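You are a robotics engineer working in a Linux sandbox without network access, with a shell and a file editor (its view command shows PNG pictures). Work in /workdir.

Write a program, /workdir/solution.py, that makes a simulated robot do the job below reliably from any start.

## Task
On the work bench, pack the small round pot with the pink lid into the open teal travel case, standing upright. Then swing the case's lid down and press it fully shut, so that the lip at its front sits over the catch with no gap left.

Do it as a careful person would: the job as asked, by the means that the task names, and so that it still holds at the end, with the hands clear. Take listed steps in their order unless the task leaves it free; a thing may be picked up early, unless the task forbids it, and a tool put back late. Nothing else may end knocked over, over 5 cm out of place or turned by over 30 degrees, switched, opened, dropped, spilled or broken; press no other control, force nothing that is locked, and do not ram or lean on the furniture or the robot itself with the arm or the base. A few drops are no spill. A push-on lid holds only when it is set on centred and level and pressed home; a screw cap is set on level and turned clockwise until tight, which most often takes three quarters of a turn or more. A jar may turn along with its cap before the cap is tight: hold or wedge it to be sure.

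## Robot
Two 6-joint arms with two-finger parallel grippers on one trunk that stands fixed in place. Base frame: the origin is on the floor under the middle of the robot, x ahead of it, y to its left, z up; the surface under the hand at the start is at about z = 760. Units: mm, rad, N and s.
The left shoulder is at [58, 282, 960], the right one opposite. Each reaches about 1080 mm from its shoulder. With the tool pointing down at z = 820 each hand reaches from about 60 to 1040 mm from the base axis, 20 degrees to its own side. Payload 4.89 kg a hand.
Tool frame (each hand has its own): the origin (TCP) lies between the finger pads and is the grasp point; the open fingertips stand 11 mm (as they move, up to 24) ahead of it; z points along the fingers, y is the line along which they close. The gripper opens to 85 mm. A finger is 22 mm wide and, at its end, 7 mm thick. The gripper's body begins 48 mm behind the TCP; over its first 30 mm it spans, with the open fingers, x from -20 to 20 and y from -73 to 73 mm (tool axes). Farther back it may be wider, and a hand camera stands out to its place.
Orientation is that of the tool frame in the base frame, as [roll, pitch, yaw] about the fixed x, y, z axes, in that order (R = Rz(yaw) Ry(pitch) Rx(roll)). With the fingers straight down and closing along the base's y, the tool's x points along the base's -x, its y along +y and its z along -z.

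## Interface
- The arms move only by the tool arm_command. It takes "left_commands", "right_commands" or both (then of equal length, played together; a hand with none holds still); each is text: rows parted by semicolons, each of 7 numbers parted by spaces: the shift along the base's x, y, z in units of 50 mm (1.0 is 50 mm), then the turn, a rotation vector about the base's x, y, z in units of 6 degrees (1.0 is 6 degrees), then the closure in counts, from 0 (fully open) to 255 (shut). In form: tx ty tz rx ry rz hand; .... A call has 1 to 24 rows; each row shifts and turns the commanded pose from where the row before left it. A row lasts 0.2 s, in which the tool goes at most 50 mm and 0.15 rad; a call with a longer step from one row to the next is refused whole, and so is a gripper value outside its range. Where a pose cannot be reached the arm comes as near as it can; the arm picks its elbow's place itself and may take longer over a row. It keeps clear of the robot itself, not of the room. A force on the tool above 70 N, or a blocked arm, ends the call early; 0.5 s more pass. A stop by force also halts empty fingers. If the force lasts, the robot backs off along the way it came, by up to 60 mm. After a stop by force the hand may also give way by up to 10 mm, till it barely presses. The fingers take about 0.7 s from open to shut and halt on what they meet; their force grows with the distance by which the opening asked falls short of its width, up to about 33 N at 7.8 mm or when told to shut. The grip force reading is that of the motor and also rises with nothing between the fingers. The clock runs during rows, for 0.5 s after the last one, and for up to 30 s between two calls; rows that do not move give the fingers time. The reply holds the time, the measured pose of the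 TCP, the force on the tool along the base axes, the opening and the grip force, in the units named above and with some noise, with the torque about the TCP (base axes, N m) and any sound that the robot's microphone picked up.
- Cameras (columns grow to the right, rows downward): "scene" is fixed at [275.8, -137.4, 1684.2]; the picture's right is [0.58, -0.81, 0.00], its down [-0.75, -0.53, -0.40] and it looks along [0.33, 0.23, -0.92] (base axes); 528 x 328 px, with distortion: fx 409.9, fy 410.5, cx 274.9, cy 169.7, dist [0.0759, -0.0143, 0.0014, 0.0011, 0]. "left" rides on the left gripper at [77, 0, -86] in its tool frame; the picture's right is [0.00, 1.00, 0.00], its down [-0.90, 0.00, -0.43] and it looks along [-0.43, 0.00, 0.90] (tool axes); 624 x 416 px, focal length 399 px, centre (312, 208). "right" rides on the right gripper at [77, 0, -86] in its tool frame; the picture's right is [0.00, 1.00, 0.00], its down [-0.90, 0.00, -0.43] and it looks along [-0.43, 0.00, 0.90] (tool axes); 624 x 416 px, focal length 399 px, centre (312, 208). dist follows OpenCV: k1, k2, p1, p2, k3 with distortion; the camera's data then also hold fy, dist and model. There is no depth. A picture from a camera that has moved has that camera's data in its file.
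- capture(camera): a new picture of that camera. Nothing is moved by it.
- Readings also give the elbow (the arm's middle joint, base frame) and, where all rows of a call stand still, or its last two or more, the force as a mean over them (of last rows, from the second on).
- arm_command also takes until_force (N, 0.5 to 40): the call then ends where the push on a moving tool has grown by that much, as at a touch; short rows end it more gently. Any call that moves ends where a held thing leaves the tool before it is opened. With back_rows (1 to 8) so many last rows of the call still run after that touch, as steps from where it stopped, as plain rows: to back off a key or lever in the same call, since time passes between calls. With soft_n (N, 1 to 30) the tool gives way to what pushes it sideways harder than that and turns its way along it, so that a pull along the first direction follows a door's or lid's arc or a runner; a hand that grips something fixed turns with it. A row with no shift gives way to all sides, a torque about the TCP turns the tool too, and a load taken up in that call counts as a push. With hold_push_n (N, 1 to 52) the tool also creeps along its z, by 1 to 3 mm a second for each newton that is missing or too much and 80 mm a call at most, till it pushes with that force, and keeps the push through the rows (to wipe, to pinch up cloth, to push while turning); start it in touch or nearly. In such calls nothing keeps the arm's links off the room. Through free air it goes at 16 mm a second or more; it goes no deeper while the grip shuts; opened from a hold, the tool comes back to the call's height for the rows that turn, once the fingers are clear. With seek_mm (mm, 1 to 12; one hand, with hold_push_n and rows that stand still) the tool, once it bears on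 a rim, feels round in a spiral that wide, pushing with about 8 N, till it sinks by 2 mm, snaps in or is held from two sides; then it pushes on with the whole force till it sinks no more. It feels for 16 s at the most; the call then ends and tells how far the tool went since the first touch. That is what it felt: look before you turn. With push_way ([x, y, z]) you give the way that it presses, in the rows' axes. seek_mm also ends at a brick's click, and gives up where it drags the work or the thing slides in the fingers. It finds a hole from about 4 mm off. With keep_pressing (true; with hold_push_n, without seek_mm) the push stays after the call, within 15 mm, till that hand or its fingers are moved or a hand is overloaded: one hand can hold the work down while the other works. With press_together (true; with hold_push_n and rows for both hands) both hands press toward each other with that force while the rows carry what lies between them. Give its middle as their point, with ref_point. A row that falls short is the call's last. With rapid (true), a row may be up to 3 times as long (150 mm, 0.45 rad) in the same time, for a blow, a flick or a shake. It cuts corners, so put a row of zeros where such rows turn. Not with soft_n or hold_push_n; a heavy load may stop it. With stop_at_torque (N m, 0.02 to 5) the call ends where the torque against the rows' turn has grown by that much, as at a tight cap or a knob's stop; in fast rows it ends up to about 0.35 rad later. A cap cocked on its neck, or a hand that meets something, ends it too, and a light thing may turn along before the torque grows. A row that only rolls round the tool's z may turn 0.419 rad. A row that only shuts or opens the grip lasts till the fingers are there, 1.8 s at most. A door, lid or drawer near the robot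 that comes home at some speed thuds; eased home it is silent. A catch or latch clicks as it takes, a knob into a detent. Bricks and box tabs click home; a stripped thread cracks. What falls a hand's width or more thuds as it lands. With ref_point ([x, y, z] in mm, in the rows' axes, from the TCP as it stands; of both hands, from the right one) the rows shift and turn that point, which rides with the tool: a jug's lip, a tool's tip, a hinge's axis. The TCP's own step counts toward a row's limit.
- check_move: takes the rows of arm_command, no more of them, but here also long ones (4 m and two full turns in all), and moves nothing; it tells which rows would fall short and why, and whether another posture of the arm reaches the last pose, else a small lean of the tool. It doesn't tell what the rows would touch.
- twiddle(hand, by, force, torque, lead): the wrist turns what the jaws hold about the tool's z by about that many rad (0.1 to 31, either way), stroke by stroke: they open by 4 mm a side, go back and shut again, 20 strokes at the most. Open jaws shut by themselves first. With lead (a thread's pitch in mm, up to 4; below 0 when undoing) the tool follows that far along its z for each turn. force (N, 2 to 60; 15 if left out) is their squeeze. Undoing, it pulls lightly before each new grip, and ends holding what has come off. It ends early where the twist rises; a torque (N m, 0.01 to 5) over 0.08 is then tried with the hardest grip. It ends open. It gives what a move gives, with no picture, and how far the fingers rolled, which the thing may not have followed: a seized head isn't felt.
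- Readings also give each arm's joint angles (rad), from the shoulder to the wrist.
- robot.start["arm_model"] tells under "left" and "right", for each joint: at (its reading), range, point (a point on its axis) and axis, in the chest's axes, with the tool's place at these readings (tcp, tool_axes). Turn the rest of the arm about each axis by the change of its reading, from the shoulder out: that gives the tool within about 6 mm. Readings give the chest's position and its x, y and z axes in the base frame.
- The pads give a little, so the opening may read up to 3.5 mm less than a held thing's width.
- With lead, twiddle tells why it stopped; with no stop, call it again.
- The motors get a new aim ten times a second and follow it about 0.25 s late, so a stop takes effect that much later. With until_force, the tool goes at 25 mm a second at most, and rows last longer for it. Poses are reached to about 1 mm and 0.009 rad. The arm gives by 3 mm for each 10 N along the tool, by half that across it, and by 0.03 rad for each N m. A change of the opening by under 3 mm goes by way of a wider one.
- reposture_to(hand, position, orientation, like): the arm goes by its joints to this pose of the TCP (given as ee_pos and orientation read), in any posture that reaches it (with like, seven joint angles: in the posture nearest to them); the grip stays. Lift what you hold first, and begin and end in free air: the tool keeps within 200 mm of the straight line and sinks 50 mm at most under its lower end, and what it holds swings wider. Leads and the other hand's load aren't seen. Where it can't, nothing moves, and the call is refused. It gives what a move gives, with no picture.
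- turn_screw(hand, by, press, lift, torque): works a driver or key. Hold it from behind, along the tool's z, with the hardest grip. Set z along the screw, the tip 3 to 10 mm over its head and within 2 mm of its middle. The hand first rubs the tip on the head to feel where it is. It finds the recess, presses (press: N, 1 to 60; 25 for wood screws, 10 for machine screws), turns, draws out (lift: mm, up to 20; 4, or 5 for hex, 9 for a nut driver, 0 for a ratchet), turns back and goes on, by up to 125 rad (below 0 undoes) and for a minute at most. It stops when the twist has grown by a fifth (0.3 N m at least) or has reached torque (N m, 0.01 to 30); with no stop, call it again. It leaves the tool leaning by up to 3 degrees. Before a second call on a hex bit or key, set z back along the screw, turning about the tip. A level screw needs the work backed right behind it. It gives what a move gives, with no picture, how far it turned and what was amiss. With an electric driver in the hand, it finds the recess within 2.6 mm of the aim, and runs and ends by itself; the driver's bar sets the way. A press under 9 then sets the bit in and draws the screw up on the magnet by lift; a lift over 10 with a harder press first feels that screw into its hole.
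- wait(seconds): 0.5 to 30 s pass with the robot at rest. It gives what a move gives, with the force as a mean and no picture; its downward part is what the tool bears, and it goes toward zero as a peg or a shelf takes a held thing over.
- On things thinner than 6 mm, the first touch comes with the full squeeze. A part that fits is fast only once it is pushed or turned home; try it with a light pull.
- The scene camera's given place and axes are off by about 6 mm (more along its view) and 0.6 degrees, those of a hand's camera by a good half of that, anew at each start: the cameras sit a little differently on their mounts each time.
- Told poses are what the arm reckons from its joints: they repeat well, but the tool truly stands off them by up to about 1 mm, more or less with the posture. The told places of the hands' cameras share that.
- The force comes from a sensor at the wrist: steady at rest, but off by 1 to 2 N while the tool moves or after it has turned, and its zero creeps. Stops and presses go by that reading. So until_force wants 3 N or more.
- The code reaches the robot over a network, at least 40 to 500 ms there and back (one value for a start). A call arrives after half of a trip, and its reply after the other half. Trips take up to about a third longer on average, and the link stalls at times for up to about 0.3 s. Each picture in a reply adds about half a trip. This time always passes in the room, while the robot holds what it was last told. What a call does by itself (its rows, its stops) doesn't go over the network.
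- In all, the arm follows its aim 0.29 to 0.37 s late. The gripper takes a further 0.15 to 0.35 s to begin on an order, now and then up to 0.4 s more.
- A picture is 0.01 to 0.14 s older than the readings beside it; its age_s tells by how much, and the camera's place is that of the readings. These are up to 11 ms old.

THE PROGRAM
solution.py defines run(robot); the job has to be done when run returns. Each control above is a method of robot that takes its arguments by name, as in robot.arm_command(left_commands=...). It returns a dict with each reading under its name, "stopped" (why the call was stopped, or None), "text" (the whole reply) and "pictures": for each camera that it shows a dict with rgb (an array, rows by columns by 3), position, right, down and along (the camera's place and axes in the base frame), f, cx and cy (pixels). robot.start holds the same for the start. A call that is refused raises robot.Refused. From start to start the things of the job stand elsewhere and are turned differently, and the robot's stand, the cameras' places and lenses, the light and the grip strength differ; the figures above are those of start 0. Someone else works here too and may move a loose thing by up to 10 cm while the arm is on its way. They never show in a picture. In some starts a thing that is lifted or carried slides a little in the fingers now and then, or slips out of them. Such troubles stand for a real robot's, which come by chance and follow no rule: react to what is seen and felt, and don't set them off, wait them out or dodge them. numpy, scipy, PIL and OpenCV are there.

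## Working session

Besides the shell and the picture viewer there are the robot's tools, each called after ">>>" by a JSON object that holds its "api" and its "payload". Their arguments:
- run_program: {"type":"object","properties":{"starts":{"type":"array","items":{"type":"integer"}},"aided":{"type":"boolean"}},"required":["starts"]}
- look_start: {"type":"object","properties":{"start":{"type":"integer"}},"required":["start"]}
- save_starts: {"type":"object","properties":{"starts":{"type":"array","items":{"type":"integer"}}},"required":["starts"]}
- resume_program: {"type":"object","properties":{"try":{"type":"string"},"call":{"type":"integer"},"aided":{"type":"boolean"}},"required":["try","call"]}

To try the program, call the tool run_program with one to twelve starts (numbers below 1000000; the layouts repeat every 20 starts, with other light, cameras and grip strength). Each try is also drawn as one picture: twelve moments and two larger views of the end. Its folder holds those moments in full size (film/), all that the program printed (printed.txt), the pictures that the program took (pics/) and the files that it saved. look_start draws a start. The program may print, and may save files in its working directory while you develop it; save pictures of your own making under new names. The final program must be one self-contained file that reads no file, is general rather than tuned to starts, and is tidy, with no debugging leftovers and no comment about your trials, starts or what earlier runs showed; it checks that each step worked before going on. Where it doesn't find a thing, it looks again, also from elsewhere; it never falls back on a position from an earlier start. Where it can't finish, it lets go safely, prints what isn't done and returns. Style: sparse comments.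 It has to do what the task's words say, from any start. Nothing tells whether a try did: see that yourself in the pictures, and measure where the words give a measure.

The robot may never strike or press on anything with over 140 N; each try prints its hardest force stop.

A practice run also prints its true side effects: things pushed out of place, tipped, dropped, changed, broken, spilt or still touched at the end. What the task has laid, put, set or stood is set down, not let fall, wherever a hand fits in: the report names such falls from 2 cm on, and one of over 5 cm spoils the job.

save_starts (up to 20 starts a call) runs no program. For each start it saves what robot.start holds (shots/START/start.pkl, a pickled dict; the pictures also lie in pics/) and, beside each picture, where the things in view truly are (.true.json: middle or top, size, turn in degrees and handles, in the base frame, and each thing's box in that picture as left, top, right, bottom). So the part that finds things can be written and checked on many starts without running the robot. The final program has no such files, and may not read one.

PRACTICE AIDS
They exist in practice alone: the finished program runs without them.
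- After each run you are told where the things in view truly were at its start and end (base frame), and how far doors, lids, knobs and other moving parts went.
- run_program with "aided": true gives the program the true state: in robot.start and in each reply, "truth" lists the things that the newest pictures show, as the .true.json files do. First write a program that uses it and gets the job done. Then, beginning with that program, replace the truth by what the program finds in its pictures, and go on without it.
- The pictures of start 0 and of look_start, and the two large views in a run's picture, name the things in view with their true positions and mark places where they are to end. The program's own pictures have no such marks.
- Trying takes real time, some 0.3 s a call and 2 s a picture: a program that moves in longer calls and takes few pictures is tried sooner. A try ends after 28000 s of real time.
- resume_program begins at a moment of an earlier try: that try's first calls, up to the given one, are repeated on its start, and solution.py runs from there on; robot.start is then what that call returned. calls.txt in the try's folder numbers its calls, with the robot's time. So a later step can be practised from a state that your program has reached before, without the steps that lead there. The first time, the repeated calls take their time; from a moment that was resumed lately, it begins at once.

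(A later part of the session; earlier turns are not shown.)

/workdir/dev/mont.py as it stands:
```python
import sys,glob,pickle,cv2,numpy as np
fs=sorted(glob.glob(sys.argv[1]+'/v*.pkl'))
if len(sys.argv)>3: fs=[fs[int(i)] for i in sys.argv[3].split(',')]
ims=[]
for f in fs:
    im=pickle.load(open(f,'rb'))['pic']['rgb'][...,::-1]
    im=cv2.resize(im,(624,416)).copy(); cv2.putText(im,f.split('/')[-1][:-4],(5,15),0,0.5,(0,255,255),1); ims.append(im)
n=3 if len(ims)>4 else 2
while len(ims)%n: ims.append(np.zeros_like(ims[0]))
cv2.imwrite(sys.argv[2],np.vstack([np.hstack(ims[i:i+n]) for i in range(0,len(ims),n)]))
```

>>> {"api": "resume_program", "payload": {"try": "005_start20", "call": 42, "aided": true}}

```text
start 20: the program ran to its end; ended at 77 s after 9 calls; force stops 0; side effects: none; picture: runs/006_start20/film.png
truly, at the start (base frame, mm): pink-lidded travel pot middle [531.0, 150.0, 777.0], turned 180.0 degrees; case top [591.0, -20.0, 764.0], turned 180.0 degrees; travel case lid middle [591.0, -107.0, 872.0], turned to 108.0 degrees (shut 0.0, open 108.0); large white pump head middle [632.0, 210.0, 992.0], slid to -0.0 (shut 0.0, open 14.0); large white pump top middle [635.0, 205.0, 869.0], turned -146.0 degrees; white spray button middle [620.0, 350.0, 871.0], slid to -0.0 (shut 0.0, open 5.0); clear spray cover middle [620.0, 350.0, 867.0], turned 165.0 degrees; travel case snap lip middle [591.0, -122.0, 935.0], slid to -0.0 (shut 0.0, open 2.0); white spray top middle [620.0, 350.0, 813.0], turned 165.0 degrees; small orange pump middle [625.0, 435.0, 871.0], slid to -0.0 (shut 0.0, open 6.0); large white-topped pump bottle middle [635.0, 205.0, 858.0], turned -146.0 degrees; orange pump top middle [620.0, 435.0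, 812.0], turned 4.0 degrees; small white-topped spray bottle middle [620.0, 350.0, 805.0], turned 165.0 degrees; pink spray button middle [620.0, 520.0, 871.0], slid to -0.0 (shut 0.0, open 5.0); clear spray cover middle [620.0, 520.0, 867.0], turned -170.0 degrees; small orange-topped lotion bottle middle [620.0, 435.0, 805.0], turned 4.0 degrees
truly, at the end (base frame, mm): pink-lidded travel pot middle [591.0, -20.0, 781.0], turned 90.0 degrees; case top [591.0, -20.0, 764.0], turned 180.0 degrees; travel case lid middle [591.0, -19.0, 810.0], turned to -0.0 degrees (shut 0.0, open 108.0); pink pot lid middle [591.0, -20.0, 795.0], turned 90.0 degrees; travel case middle [591.0, -20.0, 784.0], turned 180.0 degrees; large white-topped pump bottle middle [635.0, 205.0, 858.0], turned -146.0 degrees; large white pump top middle [635.0, 205.0, 869.0], turned -146.0 degrees; large white pump head middle [632.0, 210.0, 992.0], slid to -0.0 (shut 0.0, open 14.0); white spray top middle [620.0, 350.0, 813.0], turned 165.0 degrees; clear spray cover middle [620.0, 350.0, 867.0], turned 165.0 degrees; white spray button middle [620.0, 350.0, 871.0], slid to -0.0 (shut 0.0, open 5.0); small white-topped spray bottle middle [620.0, 350.0, 805.0], turned 165.0 degrees; small funnel middle [760.0, 330.0, 783.0], turned 180.0 degrees; blue cleaning cloth middle [642.0, -262.0, 763.0], its own corners [[538.0, -164.0, 763.0], [542.0, -361.0, 763.0], [741.0, -357.0, 763.0], [736.0, -160.0, 764.0]], 100% lying open; sanitiser refill bottle middle [890.0, 210.0, 848.0], turned -90.0 degrees; green screw cap middle [890.0, 210.0, 930.0], turned -90.0 degrees
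truly, parts that move: travel case lid turns from 0 (shut) to 108 (open) degrees: 108 at the start, -0 to 108 on the way, -0 at the end; large white pump head slides from 0 (shut) to 14 (open) mm: -0 at the start, -0 to -0 on the way, -0 at the end; white spray button slides from 0 (shut) to 5 (open) mm: -0 at the start, -0 to -0 on the way, -0 at the end; travel case snap lip slides from 0 (shut) to 2 (open) mm: -0 at the start, -0 to 0.6 on the way, 0 at the end; small orange pump slides from 0 (shut) to 6 (open) mm: -0 at the start, -0 to -0 on the way, -0 at the end; pink spray button slides from 0 (shut) to 5 (open) mm: -0 at the start, -0 to -0 on the way, -0 at the end
[70.0] right -> [582.   45.  898.6] at [582.1, 44.4, 898.9] F [0.5, 0.0, -0.1] w 84.9 gf 0.0 stop None pics [] [] {}
     [('avel pot', [591.0, -20.0, 781.0], None, 90.0), ('case', [591.0, -20.0, 764.0], None, 180.0), ('case lid', [591.0, -19.0, 810.0], -0.0, None), ('vel case', [591.0, -20.0, 784.0], None, 180.0)]
[72.7] right -> [578.6  57.4 916.7] at [578.7, 57.6, 916.6] F [-1.0, -0.2, -1.0] w 84.9 gf 0.1 stop None pics [] [] {}
     [('avel pot', [591.0, -20.0, 781.0], None, 90.0), ('case', [591.0, -20.0, 764.0], None, 180.0), ('case lid', [591.0, -19.0, 810.0], -0.0, None), ('vel case', [591.0, -20.0, 784.0], None, 180.0)]
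[75.5] right -> [591.  35. 874.] at [591.7, 35.7, 873.0] F [-2.5, -0.6, -1.4] w 84.9 gf 0.1 stop None pics [] [] {}
     [('avel pot', [591.0, -20.0, 781.0], None, 90.0), ('case', [591.0, -20.0, 764.0], None, 180.0), ('case lid', [591.0, -19.0, 810.0], -0.0, None), ('vel case', [591.0, -20.0, 784.0], None, 180.0)]
[76.9] right -> [591.  55. 849.] at [590.3, 55.5, 849.7] F [-2.2, -0.7, -1.3] w 84.9 gf 0.1 stop None pics [] [] {}
     [('avel pot', [591.0, -20.0, 781.0], None, 90.0), ('case', [591.0, -20.0, 764.0], None, 180.0), ('case lid', [591.0, -19.0, 810.0], -0.0, None), ('vel case', [591.0, -20.0, 784.0], None, 180.0)]
```

```bash
cd /workdir; python3 dev/mont.py runs/006_start20 dev/m.png
```

```text
(no output)
```

View /workdir/dev/m.png

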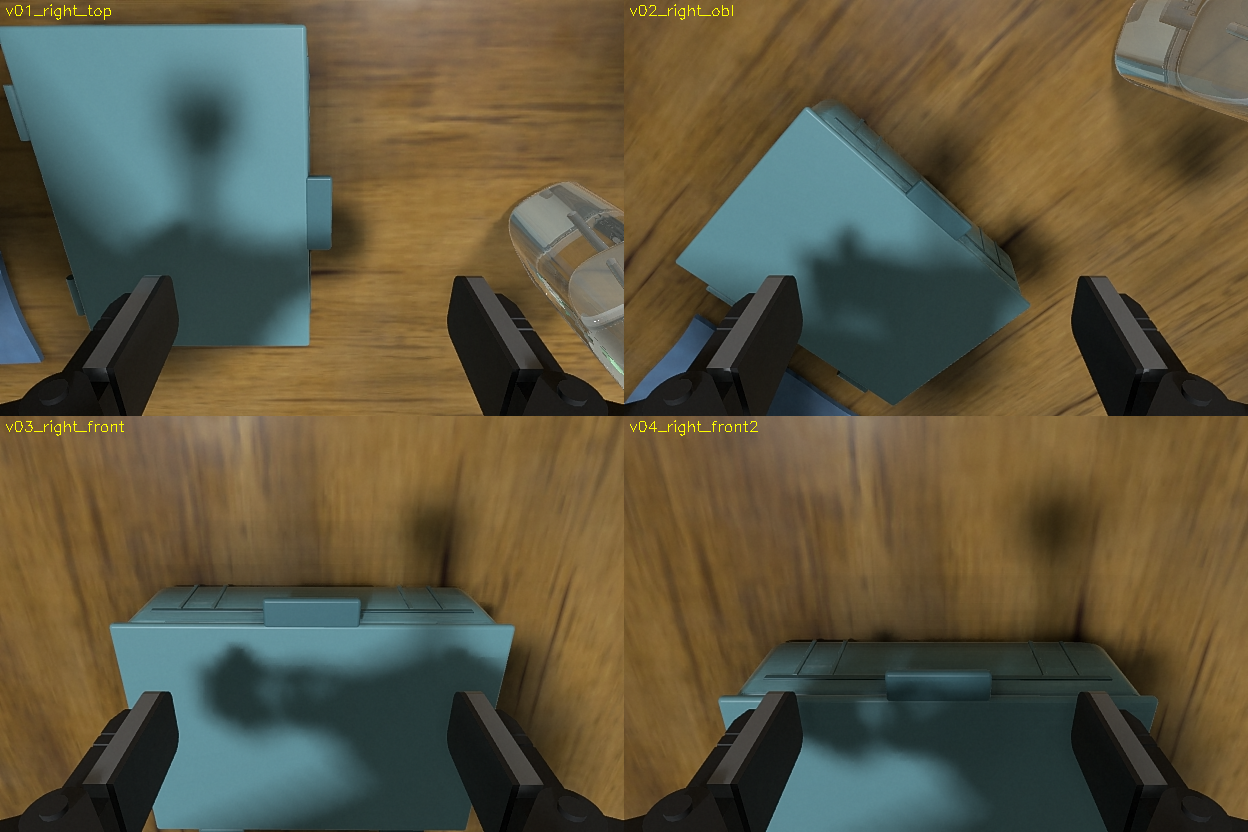

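>>> {"api": "save_starts", "payload": {"starts": [40,41,42,43,44,45,46,47,48,49,50,51,52,53,54,55,56,57,58,59]}}

```text
shots/40: start.pkl, pics/000_scene.true.json, pics/000_right.true.json, pics/000_left.true.json
shots/41: start.pkl, pics/000_scene.true.json, pics/000_right.true.json, pics/000_left.true.json
shots/42: start.pkl, pics/000_scene.true.json, pics/000_right.true.json, pics/000_left.true.json
shots/43: start.pkl, pics/000_scene.true.json, pics/000_right.true.json, pics/000_left.true.json
shots/44: start.pkl, pics/000_scene.true.json, pics/000_right.true.json, pics/000_left.true.json
shots/45: start.pkl, pics/000_scene.true.json, pics/000_right.true.json, pics/000_left.true.json
shots/46: start.pkl, pics/000_scene.true.json, pics/000_right.true.json, pics/000_left.true.json
shots/47: start.pkl, pics/000_scene.true.json, pics/000_right.true.json, pics/000_left.true.json
shots/48: start.pkl, pics/000_scene.true.json, pics/000_right.true.json, pics/000_left.true.json
shots/49: start.pkl, pics/000_scene.true.json, pics/000_right.true.json, pics/000_left.true.json
shots/50: start.pkl, pics/000_scene.true.json, pics/000_right.true.json, pics/000_left.true.json
shots/51: start.pkl, pics/000_scene.true.json, pics/000_right.true.json, pics/000_left.true.json
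shots/52: start.pkl, pics/000_scene.true.json, pics/000_right.true.json, pics/000_left.true.json
shots/53: start.pkl, pics/000_scene.true.json, pics/000_right.true.json, pics/000_left.true.json
shots/54: start.pkl, pics/000_scene.true.json, pics/000_right.true.json, pics/000_left.true.json
shots/55: start.pkl, pics/000_scene.true.json, pics/000_right.true.json, pics/000_left.true.json
shots/56: start.pkl, pics/000_scene.true.json, pics/000_right.true.json, pics/000_left.true.json
shots/57: start.pkl, pics/000_scene.true.json, pics/000_right.true.json, pics/000_left.true.json
shots/58: start.pkl, pics/000_scene.true.json, pics/000_right.true.json, pics/000_left.true.json
shots/59: start.pkl, pics/000_scene.true.json, pics/000_right.true.json, pics/000_left.true.json
```

>>> {"api": "save_starts", "payload": {"starts": [60,61,62,63,64,65,66,67,68,69,70,71,72,73,74,75,76,77,78,79]}}

```text
shots/60: start.pkl, pics/000_scene.true.json, pics/000_right.true.json, pics/000_left.true.json
shots/61: start.pkl, pics/000_scene.true.json, pics/000_right.true.json, pics/000_left.true.json
shots/62: start.pkl, pics/000_scene.true.json, pics/000_right.true.json, pics/000_left.true.json
shots/63: start.pkl, pics/000_scene.true.json, pics/000_right.true.json, pics/000_left.true.json
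shots/64: start.pkl, pics/000_scene.true.json, pics/000_right.true.json, pics/000_left.true.json
shots/65: start.pkl, pics/000_scene.true.json, pics/000_right.true.json, pics/000_left.true.json
shots/66: start.pkl, pics/000_scene.true.json, pics/000_right.true.json, pics/000_left.true.json
shots/67: start.pkl, pics/000_scene.true.json, pics/000_right.true.json, pics/000_left.true.json
shots/68: start.pkl, pics/000_scene.true.json, pics/000_right.true.json, pics/000_left.true.json
shots/69: start.pkl, pics/000_scene.true.json, pics/000_right.true.json, pics/000_left.true.json
shots/70: start.pkl, pics/000_scene.true.json, pics/000_right.true.json, pics/000_left.true.json
shots/71: start.pkl, pics/000_scene.true.json, pics/000_right.true.json, pics/000_left.true.json
shots/72: start.pkl, pics/000_scene.true.json, pics/000_right.true.json, pics/000_left.true.json
shots/73: start.pkl, pics/000_scene.true.json, pics/000_right.true.json, pics/000_left.true.json
shots/74: start.pkl, pics/000_scene.true.json, pics/000_right.true.json, pics/000_left.true.json
shots/75: start.pkl, pics/000_scene.true.json, pics/000_right.true.json, pics/000_left.true.json
shots/76: start.pkl, pics/000_scene.true.json, pics/000_right.true.json, pics/000_left.true.json
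shots/77: start.pkl, pics/000_scene.true.json, pics/000_right.true.json, pics/000_left.true.json
shots/78: start.pkl, pics/000_scene.true.json, pics/000_right.true.json, pics/000_left.true.json
shots/79: start.pkl, pics/000_scene.true.json, pics/000_right.true.json, pics/000_left.true.json
```

```bash
cd /workdir; cat > dev/data.py <<'E'
import json,pickle,glob,os,numpy as np,cv2
def _t(things):
    T={t['name']:t for t in things}; o={'all':T}
    if 'case' in T: o['case']=np.array([*T['case']['top'][:2],(T['case']['yaw']+360)%360-180])
    if 'travel case lid' in T: o['lid']=T['travel case lid']['now']
    if 'pink-lidded travel pot' in T: p=T['pink-lidded travel pot']; o['pot']=np.array(p['centre'])+[0,0,19]; o['tilt']=p['tilt']
    elif 'pink pot lid' in T: p=T['pink pot lid']; o['pot']=np.array(p['centre'])+[0,0,5]; o['tilt']=p['tilt']
    return o
LAY={}
def layout(s):
    s%=20
    if s not in LAY:
        th=[]
        for d in glob.glob('/workdir/shots/*'):
            if int(os.path.basename(d))%20==s:
                for f in glob.glob(d+'/pics/*.true.json'): th+=json.load(open(f))['things']
        LAY[s]=_t(th)
    return LAY[s]
def starts():
    for s in sorted(int(os.path.basename(d)) for d in glob.glob('/workdir/shots/*')):
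        yield s,pickle.load(open(f'/workdir/shots/{s}/start.pkl','rb')),layout(s)
def views(pat):
    for f in sorted(glob.glob('/workdir/runs/'+pat)):
        d=pickle.load(open(f,'rb')); yield f[14:-4],d['pic'],_t(d['truth'] or []),d['rest']
def project(p,X):
    d=np.atleast_2d(X)-p['position']; z=d@p['along']; x=d@p['right']/z; y=d@p['down']/z
    if 'dist' in p:
        k1,k2,p1,p2,k3=p['dist']; r=x*x+y*y; g=1+k1*r+k2*r*r+k3*r**3
        x,y=x*g+2*p1*x*y+p2*(r+2*x*x),y*g+p1*(r+2*y*y)+2*p2*x*y
    return np.c_[p['cx']+p['f']*x,p['cy']+p.get('fy',p['f'])*y]
E
cat > dev/col.py <<'E'
from data import *
import matplotlib; matplotlib.use('Agg'); import matplotlib.pyplot as plt
S={k:[] for k in['wood','teal','pink','white','cloth']}
def add(name,p,T):
    im=p['rgb'].astype(float)+4; u=np.log(im[...,0]/im[...,1]); v=np.log(im[...,2]/im[...,1]); H,W=u.shape
    m=(u>0.1)&(v<-0.35)&(im[...,1]>40)
    w=np.array([np.median(u[m]),np.median(v[m])]); S['wood'].append([*w,0,0,np.median(im[...,1][m])])
    def samp(k,X):
        for x,y in project(p,X).round().astype(int):
            if 2<=x<W-2 and 2<=y<H-2:
                c=im[y-1:y+2,x-1:x+2].reshape(-1,3).mean(0)
                if c.max()<35: continue
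                a=np.log(c[[0,2]]/c[1]); S[k].append([*a,*(a-w),c[1]])
    if 'pot' in T: samp('pink',T['pot']+np.array([[0,0,0],[8,0,0],[-8,0,0]]))
    if 'case' in T: samp('teal',np.array([*T['case'][:2],790])+np.array([[0,20,0],[50,20,0],[-50,20,0]]))
    A=T['all']
    if 'white pot lid' in A: samp('white',np.array(A['white pot lid']['centre'])+[0,0,5])
    if 'blue cleaning cloth' in A: samp('cloth',np.array(A['blue cleaning cloth']['centre'])+np.array([[0,0,0],[-50,-50,0]]))
for s,d,T in starts():
    for c,p in d['pictures'].items(): add(f'{s}{c}',p,T)
for n,p,T,r in views('00[235]*/v*.pkl'): add(n,p,T)
fig,ax=plt.subplots(1,2,figsize=(16,8))
for k,c in zip(S,['brown','teal','magenta','gray','blue']):
    a=np.array(S[k]); ax[0].scatter(a[:,0],a[:,1],c=c,s=6); ax[1].scatter(a[:,2],a[:,3],c=c,s=6)
ax[0].grid();ax[1].grid(); plt.tight_layout(); plt.savefig('m.png',dpi=90)
print([ (s,'pot' in layout(s)) for s in range(20) if 'pot' not in layout(s)])
print(sorted({n for s in range(20) for n in layout(s)['all']}))
E
cd dev; python3 col.py
```

```text
Traceback (most recent call last):
  File "/workdir/dev/col.py", line 2, in <module>
    import matplotlib; matplotlib.use('Agg'); import matplotlib.pyplot as plt
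    ^^^^^^^^^^^^^^^^^
ModuleNotFoundError: No module named 'matplotlib'
```

View /workdir/dev/m.png

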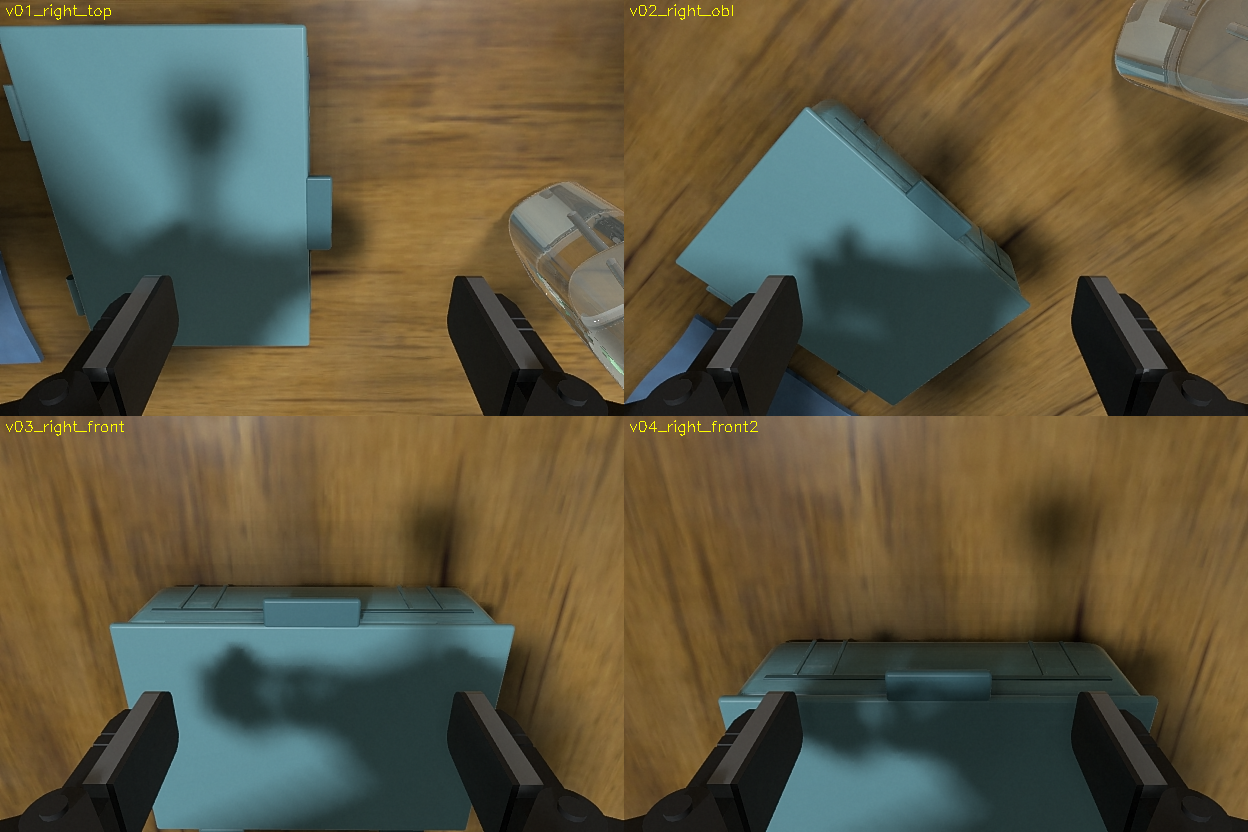

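```bash
cd /workdir/dev; python3 - <<'E'
s=open('col.py').read()
s=s.replace("import matplotlib; matplotlib.use('Agg'); import matplotlib.pyplot as plt\n","")
i=s.index('fig,ax'); j=s.index('print([')
s=s[:i]+'''
ims=[]
for o,(u0,v0) in ((0,(-1,0.7)),(2,(-1.3,1.6))):
    im=np.full((700,620,3),255,np.uint8); P=lambda u,v:(int((u-u0)*350),int((v0-v)*350))
    for g in np.arange(-2,2,0.2):
        cv2.line(im,P(g,-3),P(g,3),(220,)*3); cv2.line(im,P(-3,g),P(3,g),(220,)*3)
        cv2.putText(im,'%.1f'%g,(P(g,0)[0],695),0,0.4,0); cv2.putText(im,'%.1f'%g,(0,P(0,g)[1]),0,0.4,0)
    for k,c in zip(S,[(0,90,160),(140,140,0),(255,0,255),(60,60,60),(255,0,0)]):
        for a in S[k]: cv2.circle(im,P(a[o],a[o+1]),2,c,-1)
    ims.append(im)
cv2.imwrite('m.png',np.hstack(ims))
'''+s[j:]
open('col.py','w').write(s)
E
python3 col.py
```

```text
[]
['blue cleaning cloth', 'case', 'clear spray cover', 'green screw cap', 'large white pump head', 'large white pump top', 'large white-topped pump bottle', 'orange pump top', 'pink pot lid', 'pink spray button', 'pink spray top', 'pink-lidded travel pot', 'sanitiser refill bottle', 'small funnel', 'small orange pump', 'small orange-topped lotion bottle', 'small white-topped spray bottle', 'sponge', 'travel case', 'travel case lid', 'travel case snap lip', 'water refill bottle', 'white screw cap', 'white spray button', 'white spray top']
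```

View /workdir/dev/m.png

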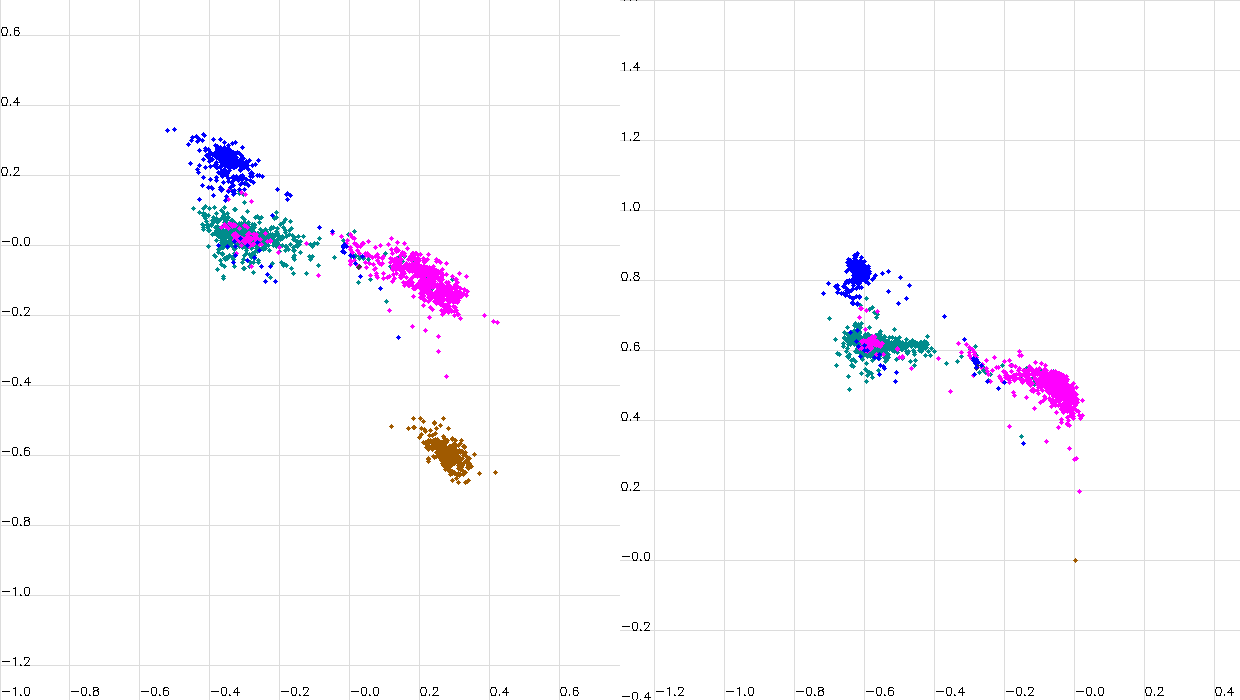

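```bash
cd /workdir/dev; cat > fing.py <<'E'
from data import *
ims=[]
P=np.array([77,0,-86.]); al=np.array([-0.4303,0,0.9027]); dn=np.array([-0.9027,0,-0.4303]); rt=np.array([0,1.,0])
cam=dict(position=P,along=al,down=dn,right=rt,f=399.3,cx=312,cy=208)
from scipy.spatial.transform import Rotation as Rot
for s,d,T in list(starts())[:6]:
    c=['left','right'][s%2]
    p=d['pictures'][c]
    R=Rot.from_euler('xyz',d[c+'_orientation']).as_matrix()
    print((p['position']-d[c+'_ee_pos'])@R, p['along']@R)
    im=((p['rgb'][...,::-1]/255.)**0.6*255).astype(np.uint8)
    im=cv2.resize(im[230:416,40:240],None,fx=2.5,fy=2.5,interpolation=cv2.INTER_CUBIC)
    for x in(-11,11):
        for y in(-42.6,-49.6):
            for z in (11,-26):
                u=(project(cam,[x,y,z])[0]-[40,230])*2.5; cv2.circle(im,tuple(u.astype(int)),3,(0,0,255),-1)
    ims.append(im)
cv2.imwrite('m.png',np.vstack([np.hstack(ims[:3]),np.hstack(ims[3:])]))
E
python3 fing.py
```

```text
[ 77.29974936   0.49672091 -85.8997207 ] [-0.43019933 -0.00178995  0.9026991 ]
[ 77.60085717   0.51160406 -86.39979877] [-4.30400728e-01 -4.82232755e-04  9.02699878e-01]
[ 7.63002218e+01 -5.84879215e-02 -8.60000159e+01] [-0.42980073  0.00132253  0.90289904]
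[ 78.00101593   0.52468535 -86.2003261 ] [-0.43209945  0.00122264  0.90179943]
[ 76.8005199    0.80369349 -85.70049136] [-0.43149927  0.00189036  0.90209904]
[ 76.98708142  -0.88966957 -86.52270097] [-4.27504349e-01  5.15404036e-04  9.03972813e-01]
```

View /workdir/dev/m.png

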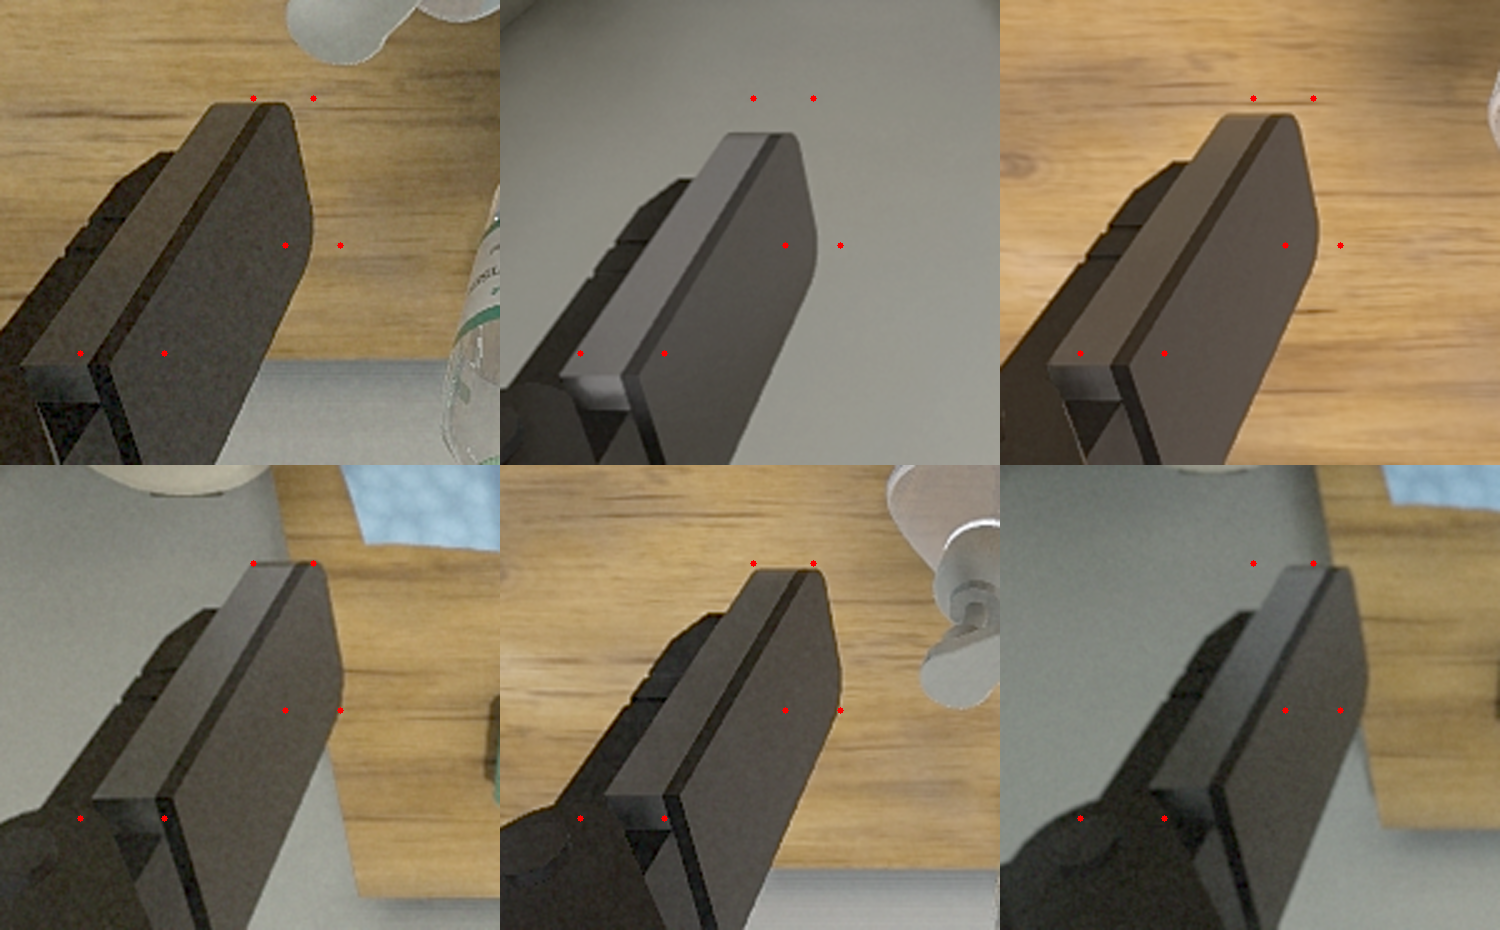

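```bash
cd /workdir/dev; cat > p_head.py <<'E'
"""Pack the pink-lidded pot into the teal travel case and shut the case."""
import cv2
import numpy as np
from scipy import ndimage
from scipy.optimize import least_squares, minimize
from scipy.spatial.transform import Rotation

BENCH = 760.0
UP = np.array([0.0, 0.0, 1.0])
DOWN = np.diag([-1.0, 1.0, -1.0])

# Case frame: origin on the bench under its middle, x along the hinge, y to the catch.
CASE_X, CASE_Y, CASE_H, CASE_WALL, CASE_FLOOR = 85.0, 62.5, 48.0, 3.0, 4.0
HINGE = np.array([0.0, -65.0, 49.0])
LID_LENGTH, LID_INNER, LID_OUTER, LID_OPEN = 128.0, -0.7, 2.8, np.radians(108)
POT_R, POT_H, POT_LID_H = 22.0, 36.0, 10.0

OPEN_WIDTH = 85.3
CAMERA_AT = np.array([77.0, 0.0, -86.0])
CAMERA_AXES = np.array([[0, 1, 0], [-0.9027, 0, -0.4303], [-0.4303, 0, 0.9027]])


class Unfinished(Exception):
    pass


def turn(axis, angle):
    return Rotation.from_rotvec(np.asarray(axis, float) * angle).as_matrix()


def ramp(value, low, high):
    return np.clip((value - low) / (high - low), 0, 1)


def box(xs, ys, zs):
    return np.array([[x, y, z] for x in xs for y in ys for z in zs], float)


def fingertip(width):
    """How far the fingertips stand ahead of the TCP at this opening."""
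    return np.sqrt(57.5 ** 2 - (width / 2 - 5.7) ** 2) - 33.0


def hand_parts(width):
    """The fingers as convex parts in the tool frame."""
    tip, half = fingertip(width), width / 2
    parts = []
    for side in (-1, 1):
        parts.append(box((-11, 11), (side * half, side * (half + 8)), (tip, tip - 38)))
        parts.append(np.vstack([box((-8, 8), (side * (half + 12),), (tip - 9,)),
                                box((-14, 14), (side * half, side * (half + 31)), (tip - 42, tip - 58))]))
        parts.append(np.vstack([box((-19, 19), (side * half, side * (half + 31)), (tip - 46,)),
                                box((-19, 19), (0, side * 67), (-75,))]))
    return parts

E
cat > p_see.py <<'E'

# ---------------------------------------------------------------- seeing

class View:
    """A picture with its camera, and colour maps balanced against the bench's wood."""

    def __init__(self, picture, shift=(0, 0, 0), width=None):
        self.axes = np.array([picture["right"], picture["down"], picture["along"]], float)
        self.eye = np.asarray(picture["position"], float) + np.asarray(shift) @ self.axes
        self.focal = np.array([picture["f"], picture.get("fy", picture["f"])], float)
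        self.centre = np.array([picture["cx"], picture["cy"]], float) - 0.5
        self.dist = np.asarray(picture.get("dist", np.zeros(5)), float)
        self.rgb = cv2.GaussianBlur(np.asarray(picture["rgb"], np.float32), (0, 0), 0.8) + 4
        red = np.log(self.rgb[..., 0] / self.rgb[..., 1])
        blue = np.log(self.rgb[..., 2] / self.rgb[..., 1])
        wood = (red > 0.1) & (blue < -0.35) & (self.rgb[..., 1] > 40)
        if wood.mean() > 0.03:
            red += np.clip(0.29 - np.median(red[wood]), -0.12, 0.12)
            blue += np.clip(-0.60 - np.median(blue[wood]), -0.12, 0.12)
        self.red, self.blue = red, blue
        lit = ramp(self.rgb.max(axis=2), 16, 26)
        self.wood = ramp(red, 0.02, 0.12) * ramp(-blue, 0.25, 0.38)
        self.teal = lit * ramp(-red, 0.02, 0.16) * ramp(-blue, -0.15, -0.08) * ramp(blue, -0.27, -0.17)
        self.cloth = lit * ramp(-red, 0.05, 0.15) * ramp(blue, 0.08, 0.15)
        self.pink = lit * ramp(red, 0.04, 0.12) * ramp(red + blue, -0.06, 0.06)
        self.glare = ramp(self.rgb[..., 0], 225, 245) * ramp(blue, -0.25, -0.15)
        self.hidden = np.zeros(red.shape, np.uint8)
        if width is not None:
            tool = self.axes.T @ CAMERA_AXES
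            tcp = np.asarray(picture["position"], float) - tool @ CAMERA_AT
            self.hidden = cv2.dilate(self.draw([tcp + p @ tool.T for p in hand_parts(width)]),
                                     np.ones((9, 9), np.uint8))

    def project(self, points):
        local = (np.asarray(points, float) - self.eye) @ self.axes.T
        flat = local[..., :2] / np.maximum(local[..., 2:], 1.0)
        x, y = np.moveaxis(np.clip(flat, -20, 20), -1, 0)
        k1, k2, p1, p2, k3 = self.dist
        r = np.minimum(x * x + y * y, 1.5)
        gain = 1 + r * (k1 + r * (k2 + r * k3))
        return self.centre + self.focal * np.stack([x * gain + 2 * p1 * x * y + p2 * (r + 2 * x * x),
                                                    y * gain + 2 * p2 * x * y + p1 * (r + 2 * y * y)], -1)

    def on_plane(self, pixel, height):
        flat = (np.asarray(pixel, float) - self.centre) / self.focal
        ray = np.append(cv2.undistortPoints(flat.reshape(1, 1, 2), np.eye(3), self.dist).ravel(), 1) @ self.axes
        return self.eye + ray * (height - self.eye[2]) / min(ray[2], -1e-3)

    def mm_per_pixel(self, point):
        return abs((point - self.eye) @ self.axes[2]) / self.focal[0]

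    def draw(self, parts):
        mask = np.zeros(self.red.shape, np.uint8)
        for part in parts:
            hull = cv2.convexHull(np.round(self.project(part) * 8).astype(np.int32))
            cv2.fillConvexPoly(mask, hull, 1, shift=3)
        return mask


def sample(image, pixels, outside=0.0):
    return ndimage.map_coordinates(image, [pixels[..., 1], pixels[..., 0]], output=np.float32,
                                   order=1, cval=outside)


def camera_shift(picture):
    """Where a hand camera truly sits, in its own axes, from the outline of the open fingers."""
    half = OPEN_WIDTH / 2
    edges = [((10.3, half + 1.5, 11.2), (10.3, half + 6.5, 11.2), (0, -1), 6),
             ((7, half, 11.2), (-7, half, 11.2), (-1, 0), 10),
             ((-11, half, 5), (-11, half, -12), (-1, 0), 10),
             ((11, half + 7.5, 9), (11, half + 7.5, 3), (1, 0), 4)]
    focal, centre = picture["f"], np.array([picture["cx"], picture["cy"]]) - 0.5
    points, normals = [], []
    for side in (-1, 1):
        for a, b, outward, count in edges:
            line = (np.linspace(a, b, count) * [1, side, 1] - CAMERA_AT) @ CAMERA_AXES.T
            along = line[-1, :2] / line[-1, 2] - line[0, :2] / line[0, 2]
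            normal = np.array([along[1], -along[0]]) / np.linalg.norm(along)
            points.append(line)
            normals += [normal * np.sign(normal @ (np.array(outward) * [side, 1]))] * count
    points, normals = np.vstack(points), np.array(normals)
    red = np.sqrt(np.asarray(picture["rgb"], np.float32)[..., 0] + 4)
    green = np.sqrt(np.asarray(picture["rgb"], np.float32)[..., 1] + 4)
    light = cv2.GaussianBlur(np.maximum(red, green), (0, 0), 1.0)

    def contrast(shifts, reach):
        local = points - np.asarray(shifts)[..., None, :]
        pixels = centre + focal * local[..., :2] / local[..., 2:]
        step = sample(light, pixels + reach * normals) - sample(light, pixels - reach * normals)
        return np.tanh(step / 3).mean(axis=-1)

    span = np.arange(-13, 13.1, 0.65)
    shifts = box(span, span, np.arange(-15, 15.1, 2.5))
    best = shifts[np.argmax(contrast(shifts, 2.5))]
    best = minimize(lambda s: -contrast(s, 1.5), best, method="Nelder-Mead",
                    options={"initial_simplex": best + np.vstack([np.zeros(3), np.eye(3)]), "xatol": 0.02}).x
    return best, float(contrast(best, 1.5))


def outline(view, parts, spacing):
    """Points on the outline of the parts: weights over their corners, and outward normals."""
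    flats = [view.project(part).astype(np.float32) for part in parts]
    hulls = [cv2.convexHull(flat, returnPoints=False).ravel() for flat in flats]
    starts = np.cumsum([0] + [len(part) for part in parts])
    weights, normals = [], []
    for flat, hull, start in zip(flats, hulls, starts):
        left = spacing / 2
        for a, b in zip(hull, np.roll(hull, -1)):
            along = flat[b] - flat[a]
            length = np.linalg.norm(along)
            while left < length:
                row = np.zeros(starts[-1])
                row[[start + a, start + b]] = 1 - left / length, left / length
                weights.append(row)
                normals.append(np.array([along[1], -along[0]]) / length)
                left += spacing
            left -= length
    weights, normals = np.array(weights), np.array(normals)
    pixels = view.project(weights @ np.vstack(parts))
    free = sample(view.draw(parts), pixels + 2.5 * normals) < 0.5
    return weights[free], normals[free]


def fit_outline(view, colour, shape, guess, reach, hidden=None):
    """Fit shape(pose) to the edge of a colour map. Gives the pose, and the shares of the outline
    that are in view and that, of these, lie on an edge."""
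    hidden = view.hidden if hidden is None else hidden
    pose = np.array(guess, float)
    parts = shape(pose)
    scale = view.mm_per_pixel(parts[0].mean(axis=0))
    spacing = max(1.5, np.linalg.norm(np.ptp(parts[0], axis=0)) / scale / 45)
    fine = max(1.5, 1.2 / scale)
    for radius in np.geomspace(max(reach / scale, 3 * fine), 2 * fine, 5):
        parts = shape(pose)
        weights, normals = outline(view, parts, spacing)
        pixels = view.project(weights @ np.vstack(parts))
        steps = np.linspace(-radius, radius, 41)
        line = pixels[:, None] + steps[:, None] * normals[:, None]
        drop = sample(colour, line - fine * normals[:, None]) - sample(colour, line + fine * normals[:, None])
        drop[sample(hidden, line + fine * normals[:, None], 1) + sample(hidden, line, 1) > 0.1] = 0
        peak = np.argmax(drop * (1 - 0.4 * np.abs(steps) / radius), axis=1)
        found = drop[np.arange(len(drop)), peak] > 0.45
        if found.sum() < 12:
            return pose, 0.0, 0.0
        near = np.maximum(drop - 0.2, 0) * (np.abs(steps - steps[peak, None]) <= 2 * fine + radius / 20)
        edge = pixels + normals * (near @ steps / np.maximum(near.sum(axis=1), 1e-6))[:, None]

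        def misfit(p):
            return ((view.project(weights @ np.vstack(shape(p))) - edge) * normals).sum(axis=1)

        pose = least_squares(lambda p: np.append(misfit(p)[found], 0.02 * (p - guess)), pose, loss="cauchy",
                             f_scale=radius / 4, x_scale="jac", max_nfev=12).x
    visible = sample(hidden, pixels + 2 * fine * normals, 1) + sample(hidden, pixels, 1) < 0.1
    on_edge = found & (np.abs(misfit(pose)) < fine)
    return pose, float(visible.mean()), float(on_edge[visible].sum() / max(visible.sum(), 1))


class Case:
    def __init__(self, x, y, yaw, lid):
        self.pose = np.array([x, y, yaw, lid], float)
        self.yaw, self.lid = yaw, lid
        self.middle = np.array([x, y, BENCH])
        self.axes = np.array([[np.cos(yaw), -np.sin(yaw), 0], [np.sin(yaw), np.cos(yaw), 0], [0, 0, 1]])

    def at(self, points):
        return self.middle + np.asarray(points, float) @ self.axes.T

    def local(self, points):
        return (np.asarray(points, float) - self.middle) @ self.axes

    def parts(self):
        """Body, lid and tab."""
        arc = np.linspace(0, np.pi / 2, 4)
        corner = np.c_[CASE_X - 10 + 10 * np.cos(arc), CASE_Y - 10 + 10 * np.sin(arc)]
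        body = np.array([[sx * x, sy * y, z] for x, y in corner
                         for sx in (-1, 1) for sy in (-1, 1) for z in (1, CASE_H)])
        cos, sin = np.cos(self.lid), np.sin(self.lid)
        swing = np.array([[1, 0, 0], [0, cos, sin], [0, -sin, cos]])
        lid = box((-CASE_X, CASE_X), (2.5, LID_LENGTH), (LID_INNER, LID_OUTER))
        tab = box((-20, 20), (LID_LENGTH, LID_LENGTH + 11), (0, LID_OUTER))
        return [self.at(body), self.at(HINGE + lid @ swing), self.at(HINGE + tab @ swing)]


def blobs(mask, most):
    """The largest patches of a mask, as (pixel count, centre, mask)."""
    _, labels, stats, centres = cv2.connectedComponentsWithStats(mask.astype(np.uint8))
    order = 1 + np.argsort(-stats[1:, cv2.CC_STAT_AREA])[:most]
    return [(stats[i, cv2.CC_STAT_AREA], centres[i], labels == i) for i in order]


def find_case(view, lids=(LID_OPEN,), yaws=np.radians(np.arange(-180, 180, 12))):
    """The case that best explains a teal patch, or None."""
    clear = 1.0 - view.hidden
    evidence = cv2.resize(((view.teal - view.wood - view.cloth) * clear).astype(np.float32), None,
                          fx=0.5, fy=0.5, interpolation=cv2.INTER_AREA)
    margin = 100
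    evidence = np.pad(evidence, margin)
    robot = cv2.erode((view.teal + view.wood + view.cloth < 0.3).astype(np.uint8), np.ones((5, 5), np.uint8))
    hidden = view.hidden | cv2.dilate(robot, np.ones((7, 7), np.uint8))
    patches = cv2.morphologyEx((view.teal * clear > 0.5).astype(np.uint8), cv2.MORPH_CLOSE, np.ones((7, 7), np.uint8))
    best, best_score = None, 0.0
    for count, centre, _ in blobs(patches, 3):
        spot = view.on_plane(centre, BENCH + CASE_H)
        if count * view.mm_per_pixel(spot) ** 2 < 6000:
            continue
        guesses = []
        for lid in lids:
            for yaw in yaws:
                case = Case(*spot[:2], yaw, lid)
                for _ in range(2):
                    mask = view.draw(case.parts())[::2, ::2]
                    x, y, w, h = cv2.boundingRect(mask)
                    if min(w, h) < 4:
                        break
                    reach = int(min(margin, 45 / view.mm_per_pixel(spot)))
                    x0, y0 = x + margin - reach, y + margin - reach
                    match = cv2.matchTemplate(evidence[y0:y0 + h + 2 * reach, x0:x0 + w + 2 * reach],
                                              mask[y:y + h, x:x + w].astype(np.float32), cv2.TM_CCORR)
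                    _, score, _, place = cv2.minMaxLoc(match)
                    rim = case.at(UP * CASE_H)
                    moved = view.on_plane(view.project(rim) + 2 * (np.array(place) - reach), rim[2])
                    case = Case(*moved[:2], yaw, lid)
                else:
                    guesses.append((score, case))
        for _, guess in sorted(guesses, key=lambda g: -g[0])[:2]:
            pose, seen, fitting = fit_outline(view, view.teal, lambda p: Case(*p).parts(), guess.pose, 18, hidden)
            case = Case(*pose)
            inside = (view.draw(case.parts()) > 0) & (hidden == 0)
            if seen > 0.5 and fitting > 0.6 and view.teal[inside].mean() > 0.6 and seen * fitting > best_score:
                best, best_score = case, seen * fitting
                case.quality = (seen, fitting)
    return best


def disc(middle, axis, radius, length):
    """A cylinder as a convex part."""
    across = np.cross(axis, [1, 0, 0] if abs(axis[0]) < 0.7 else [0, 1, 0])
    across /= np.linalg.norm(across)
    angles = np.linspace(0, 2 * np.pi, 32, endpoint=False)[:, None]
    ring = radius * (np.cos(angles) * across + np.sin(angles) * np.cross(axis, across))
    return np.vstack([middle + ring - axis * length / 2, middle + ring + axis * length / 2])


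class Pot:
    """The pot's middle, and its axis from the foot to the lid."""

    def __init__(self, middle, axis=UP):
        self.middle, self.axis = np.array(middle, float), np.array(axis, float)

    def lid(self):
        return [disc(self.middle + self.axis * (POT_H - POT_LID_H) / 2, self.axis, POT_R, POT_LID_H)]


def find_pots(view, case=None):
    """Pots that explain a pink patch, the likeliest first."""
    colour = np.maximum(view.pink, view.glare) * (1.0 - view.hidden)
    patches = cv2.morphologyEx((colour > 0.5).astype(np.uint8), cv2.MORPH_OPEN, np.ones((3, 3), np.uint8))
    pots = []
    for count, centre, patch in blobs(patches, 12):
        spot = view.on_plane(centre, BENCH + POT_H - POT_LID_H / 2)
        if not 500 < count * view.mm_per_pixel(spot) ** 2 < 4000:
            continue
        height = BENCH + POT_H / 2
        if case is not None and np.all(np.abs(case.local(spot)[:2]) < [CASE_X, CASE_Y]):
            height += CASE_FLOOR
        pose, seen, fitting = fit_outline(view, colour, lambda p: Pot([*p, height]).lid(), spot[:2], 8)
        pot = Pot([*pose, height])
        inside = (view.draw(pot.lid()) > 0) & (view.hidden == 0)
        if seen > 0.5 and fitting > 0.6 and colour[inside].mean() > 0.7:
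            pot.pinkness = float(np.mean(view.red[inside] + view.blue[inside] / 2))
            pot.quality = (seen, fitting)
            pots.append(pot)
    return sorted(pots, key=lambda pot: -pot.pinkness)

E
cat > load.py <<'E'
exec(open('/workdir/dev/p_head.py').read()+open('/workdir/dev/p_see.py').read())
from data import *
np.set_printoptions(precision=1,suppress=True,linewidth=200)
E
cat > t_scene.py <<'E'
from load import *
import time
S=[];E=[]
for s,d,T in starts():
    t=time.time(); v=View(d['pictures']['scene']); c=find_case(v); t1=time.time()-t; ps=find_pots(v,c)
    sh=[camera_shift(d['pictures'][h]) for h in('left','right')]; S+=[[*a,b] for a,b in sh]
    e=None if c is None else np.array([*(c.pose[:2]-T['case'][:2]),np.degrees(c.yaw)-T['case'][2],np.degrees(c.lid)-108])
    pe=[((p.middle-T['pot'])[:2],round(p.pinkness,2),round(p.quality[1],2)) for p in ps]
    if e is not None and pe: E.append([*e,*pe[0][0],*c.quality,pe[0][1],pe[0][2]])
    if e is None or abs(e[:2]).max()>25 or abs(e[2])>3 or len(pe)!=1 or abs(pe[0][0]).max()>25 or pe[0][1]<0.06: print(s,e,c and np.round(c.quality,2).tolist(),pe,round(t1,1))
np.set_printoptions(precision=2)
S=np.array(S);E=np.array(E); print('shift',S.mean(0),S.std(0),S.min(0),S.max(0)); print(E.mean(0),E.std(0),E.min(0),E.max(0),sep='\n')
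E
time python3 t_scene.py
```

```text
9 [ 5.5 -2.9 -0.4 -1.3] [1.0, 0.99] [] 0.2
shift [-0.06 -0.88  0.4   0.69] [2.11 2.02 3.76 0.05] [-5.08 -7.23 -7.89  0.54] [4.8  3.47 9.59 0.79]
[-0.59 -1.39 -0.11 -0.13 -0.99 -0.19  0.98  0.84  0.15  0.98]
[6.83 7.65 0.56 1.2  6.98 8.02 0.06 0.09 0.03 0.06]
[-16.63 -20.24  -1.63  -4.15 -14.02 -20.83   0.67   0.65   0.08   0.69]
[14.67 19.57  1.21  2.66 18.46 23.6   1.    0.99  0.19  1.  ]
real	1m15.755s
user	1m4.975s
sys	0m4.254s
```

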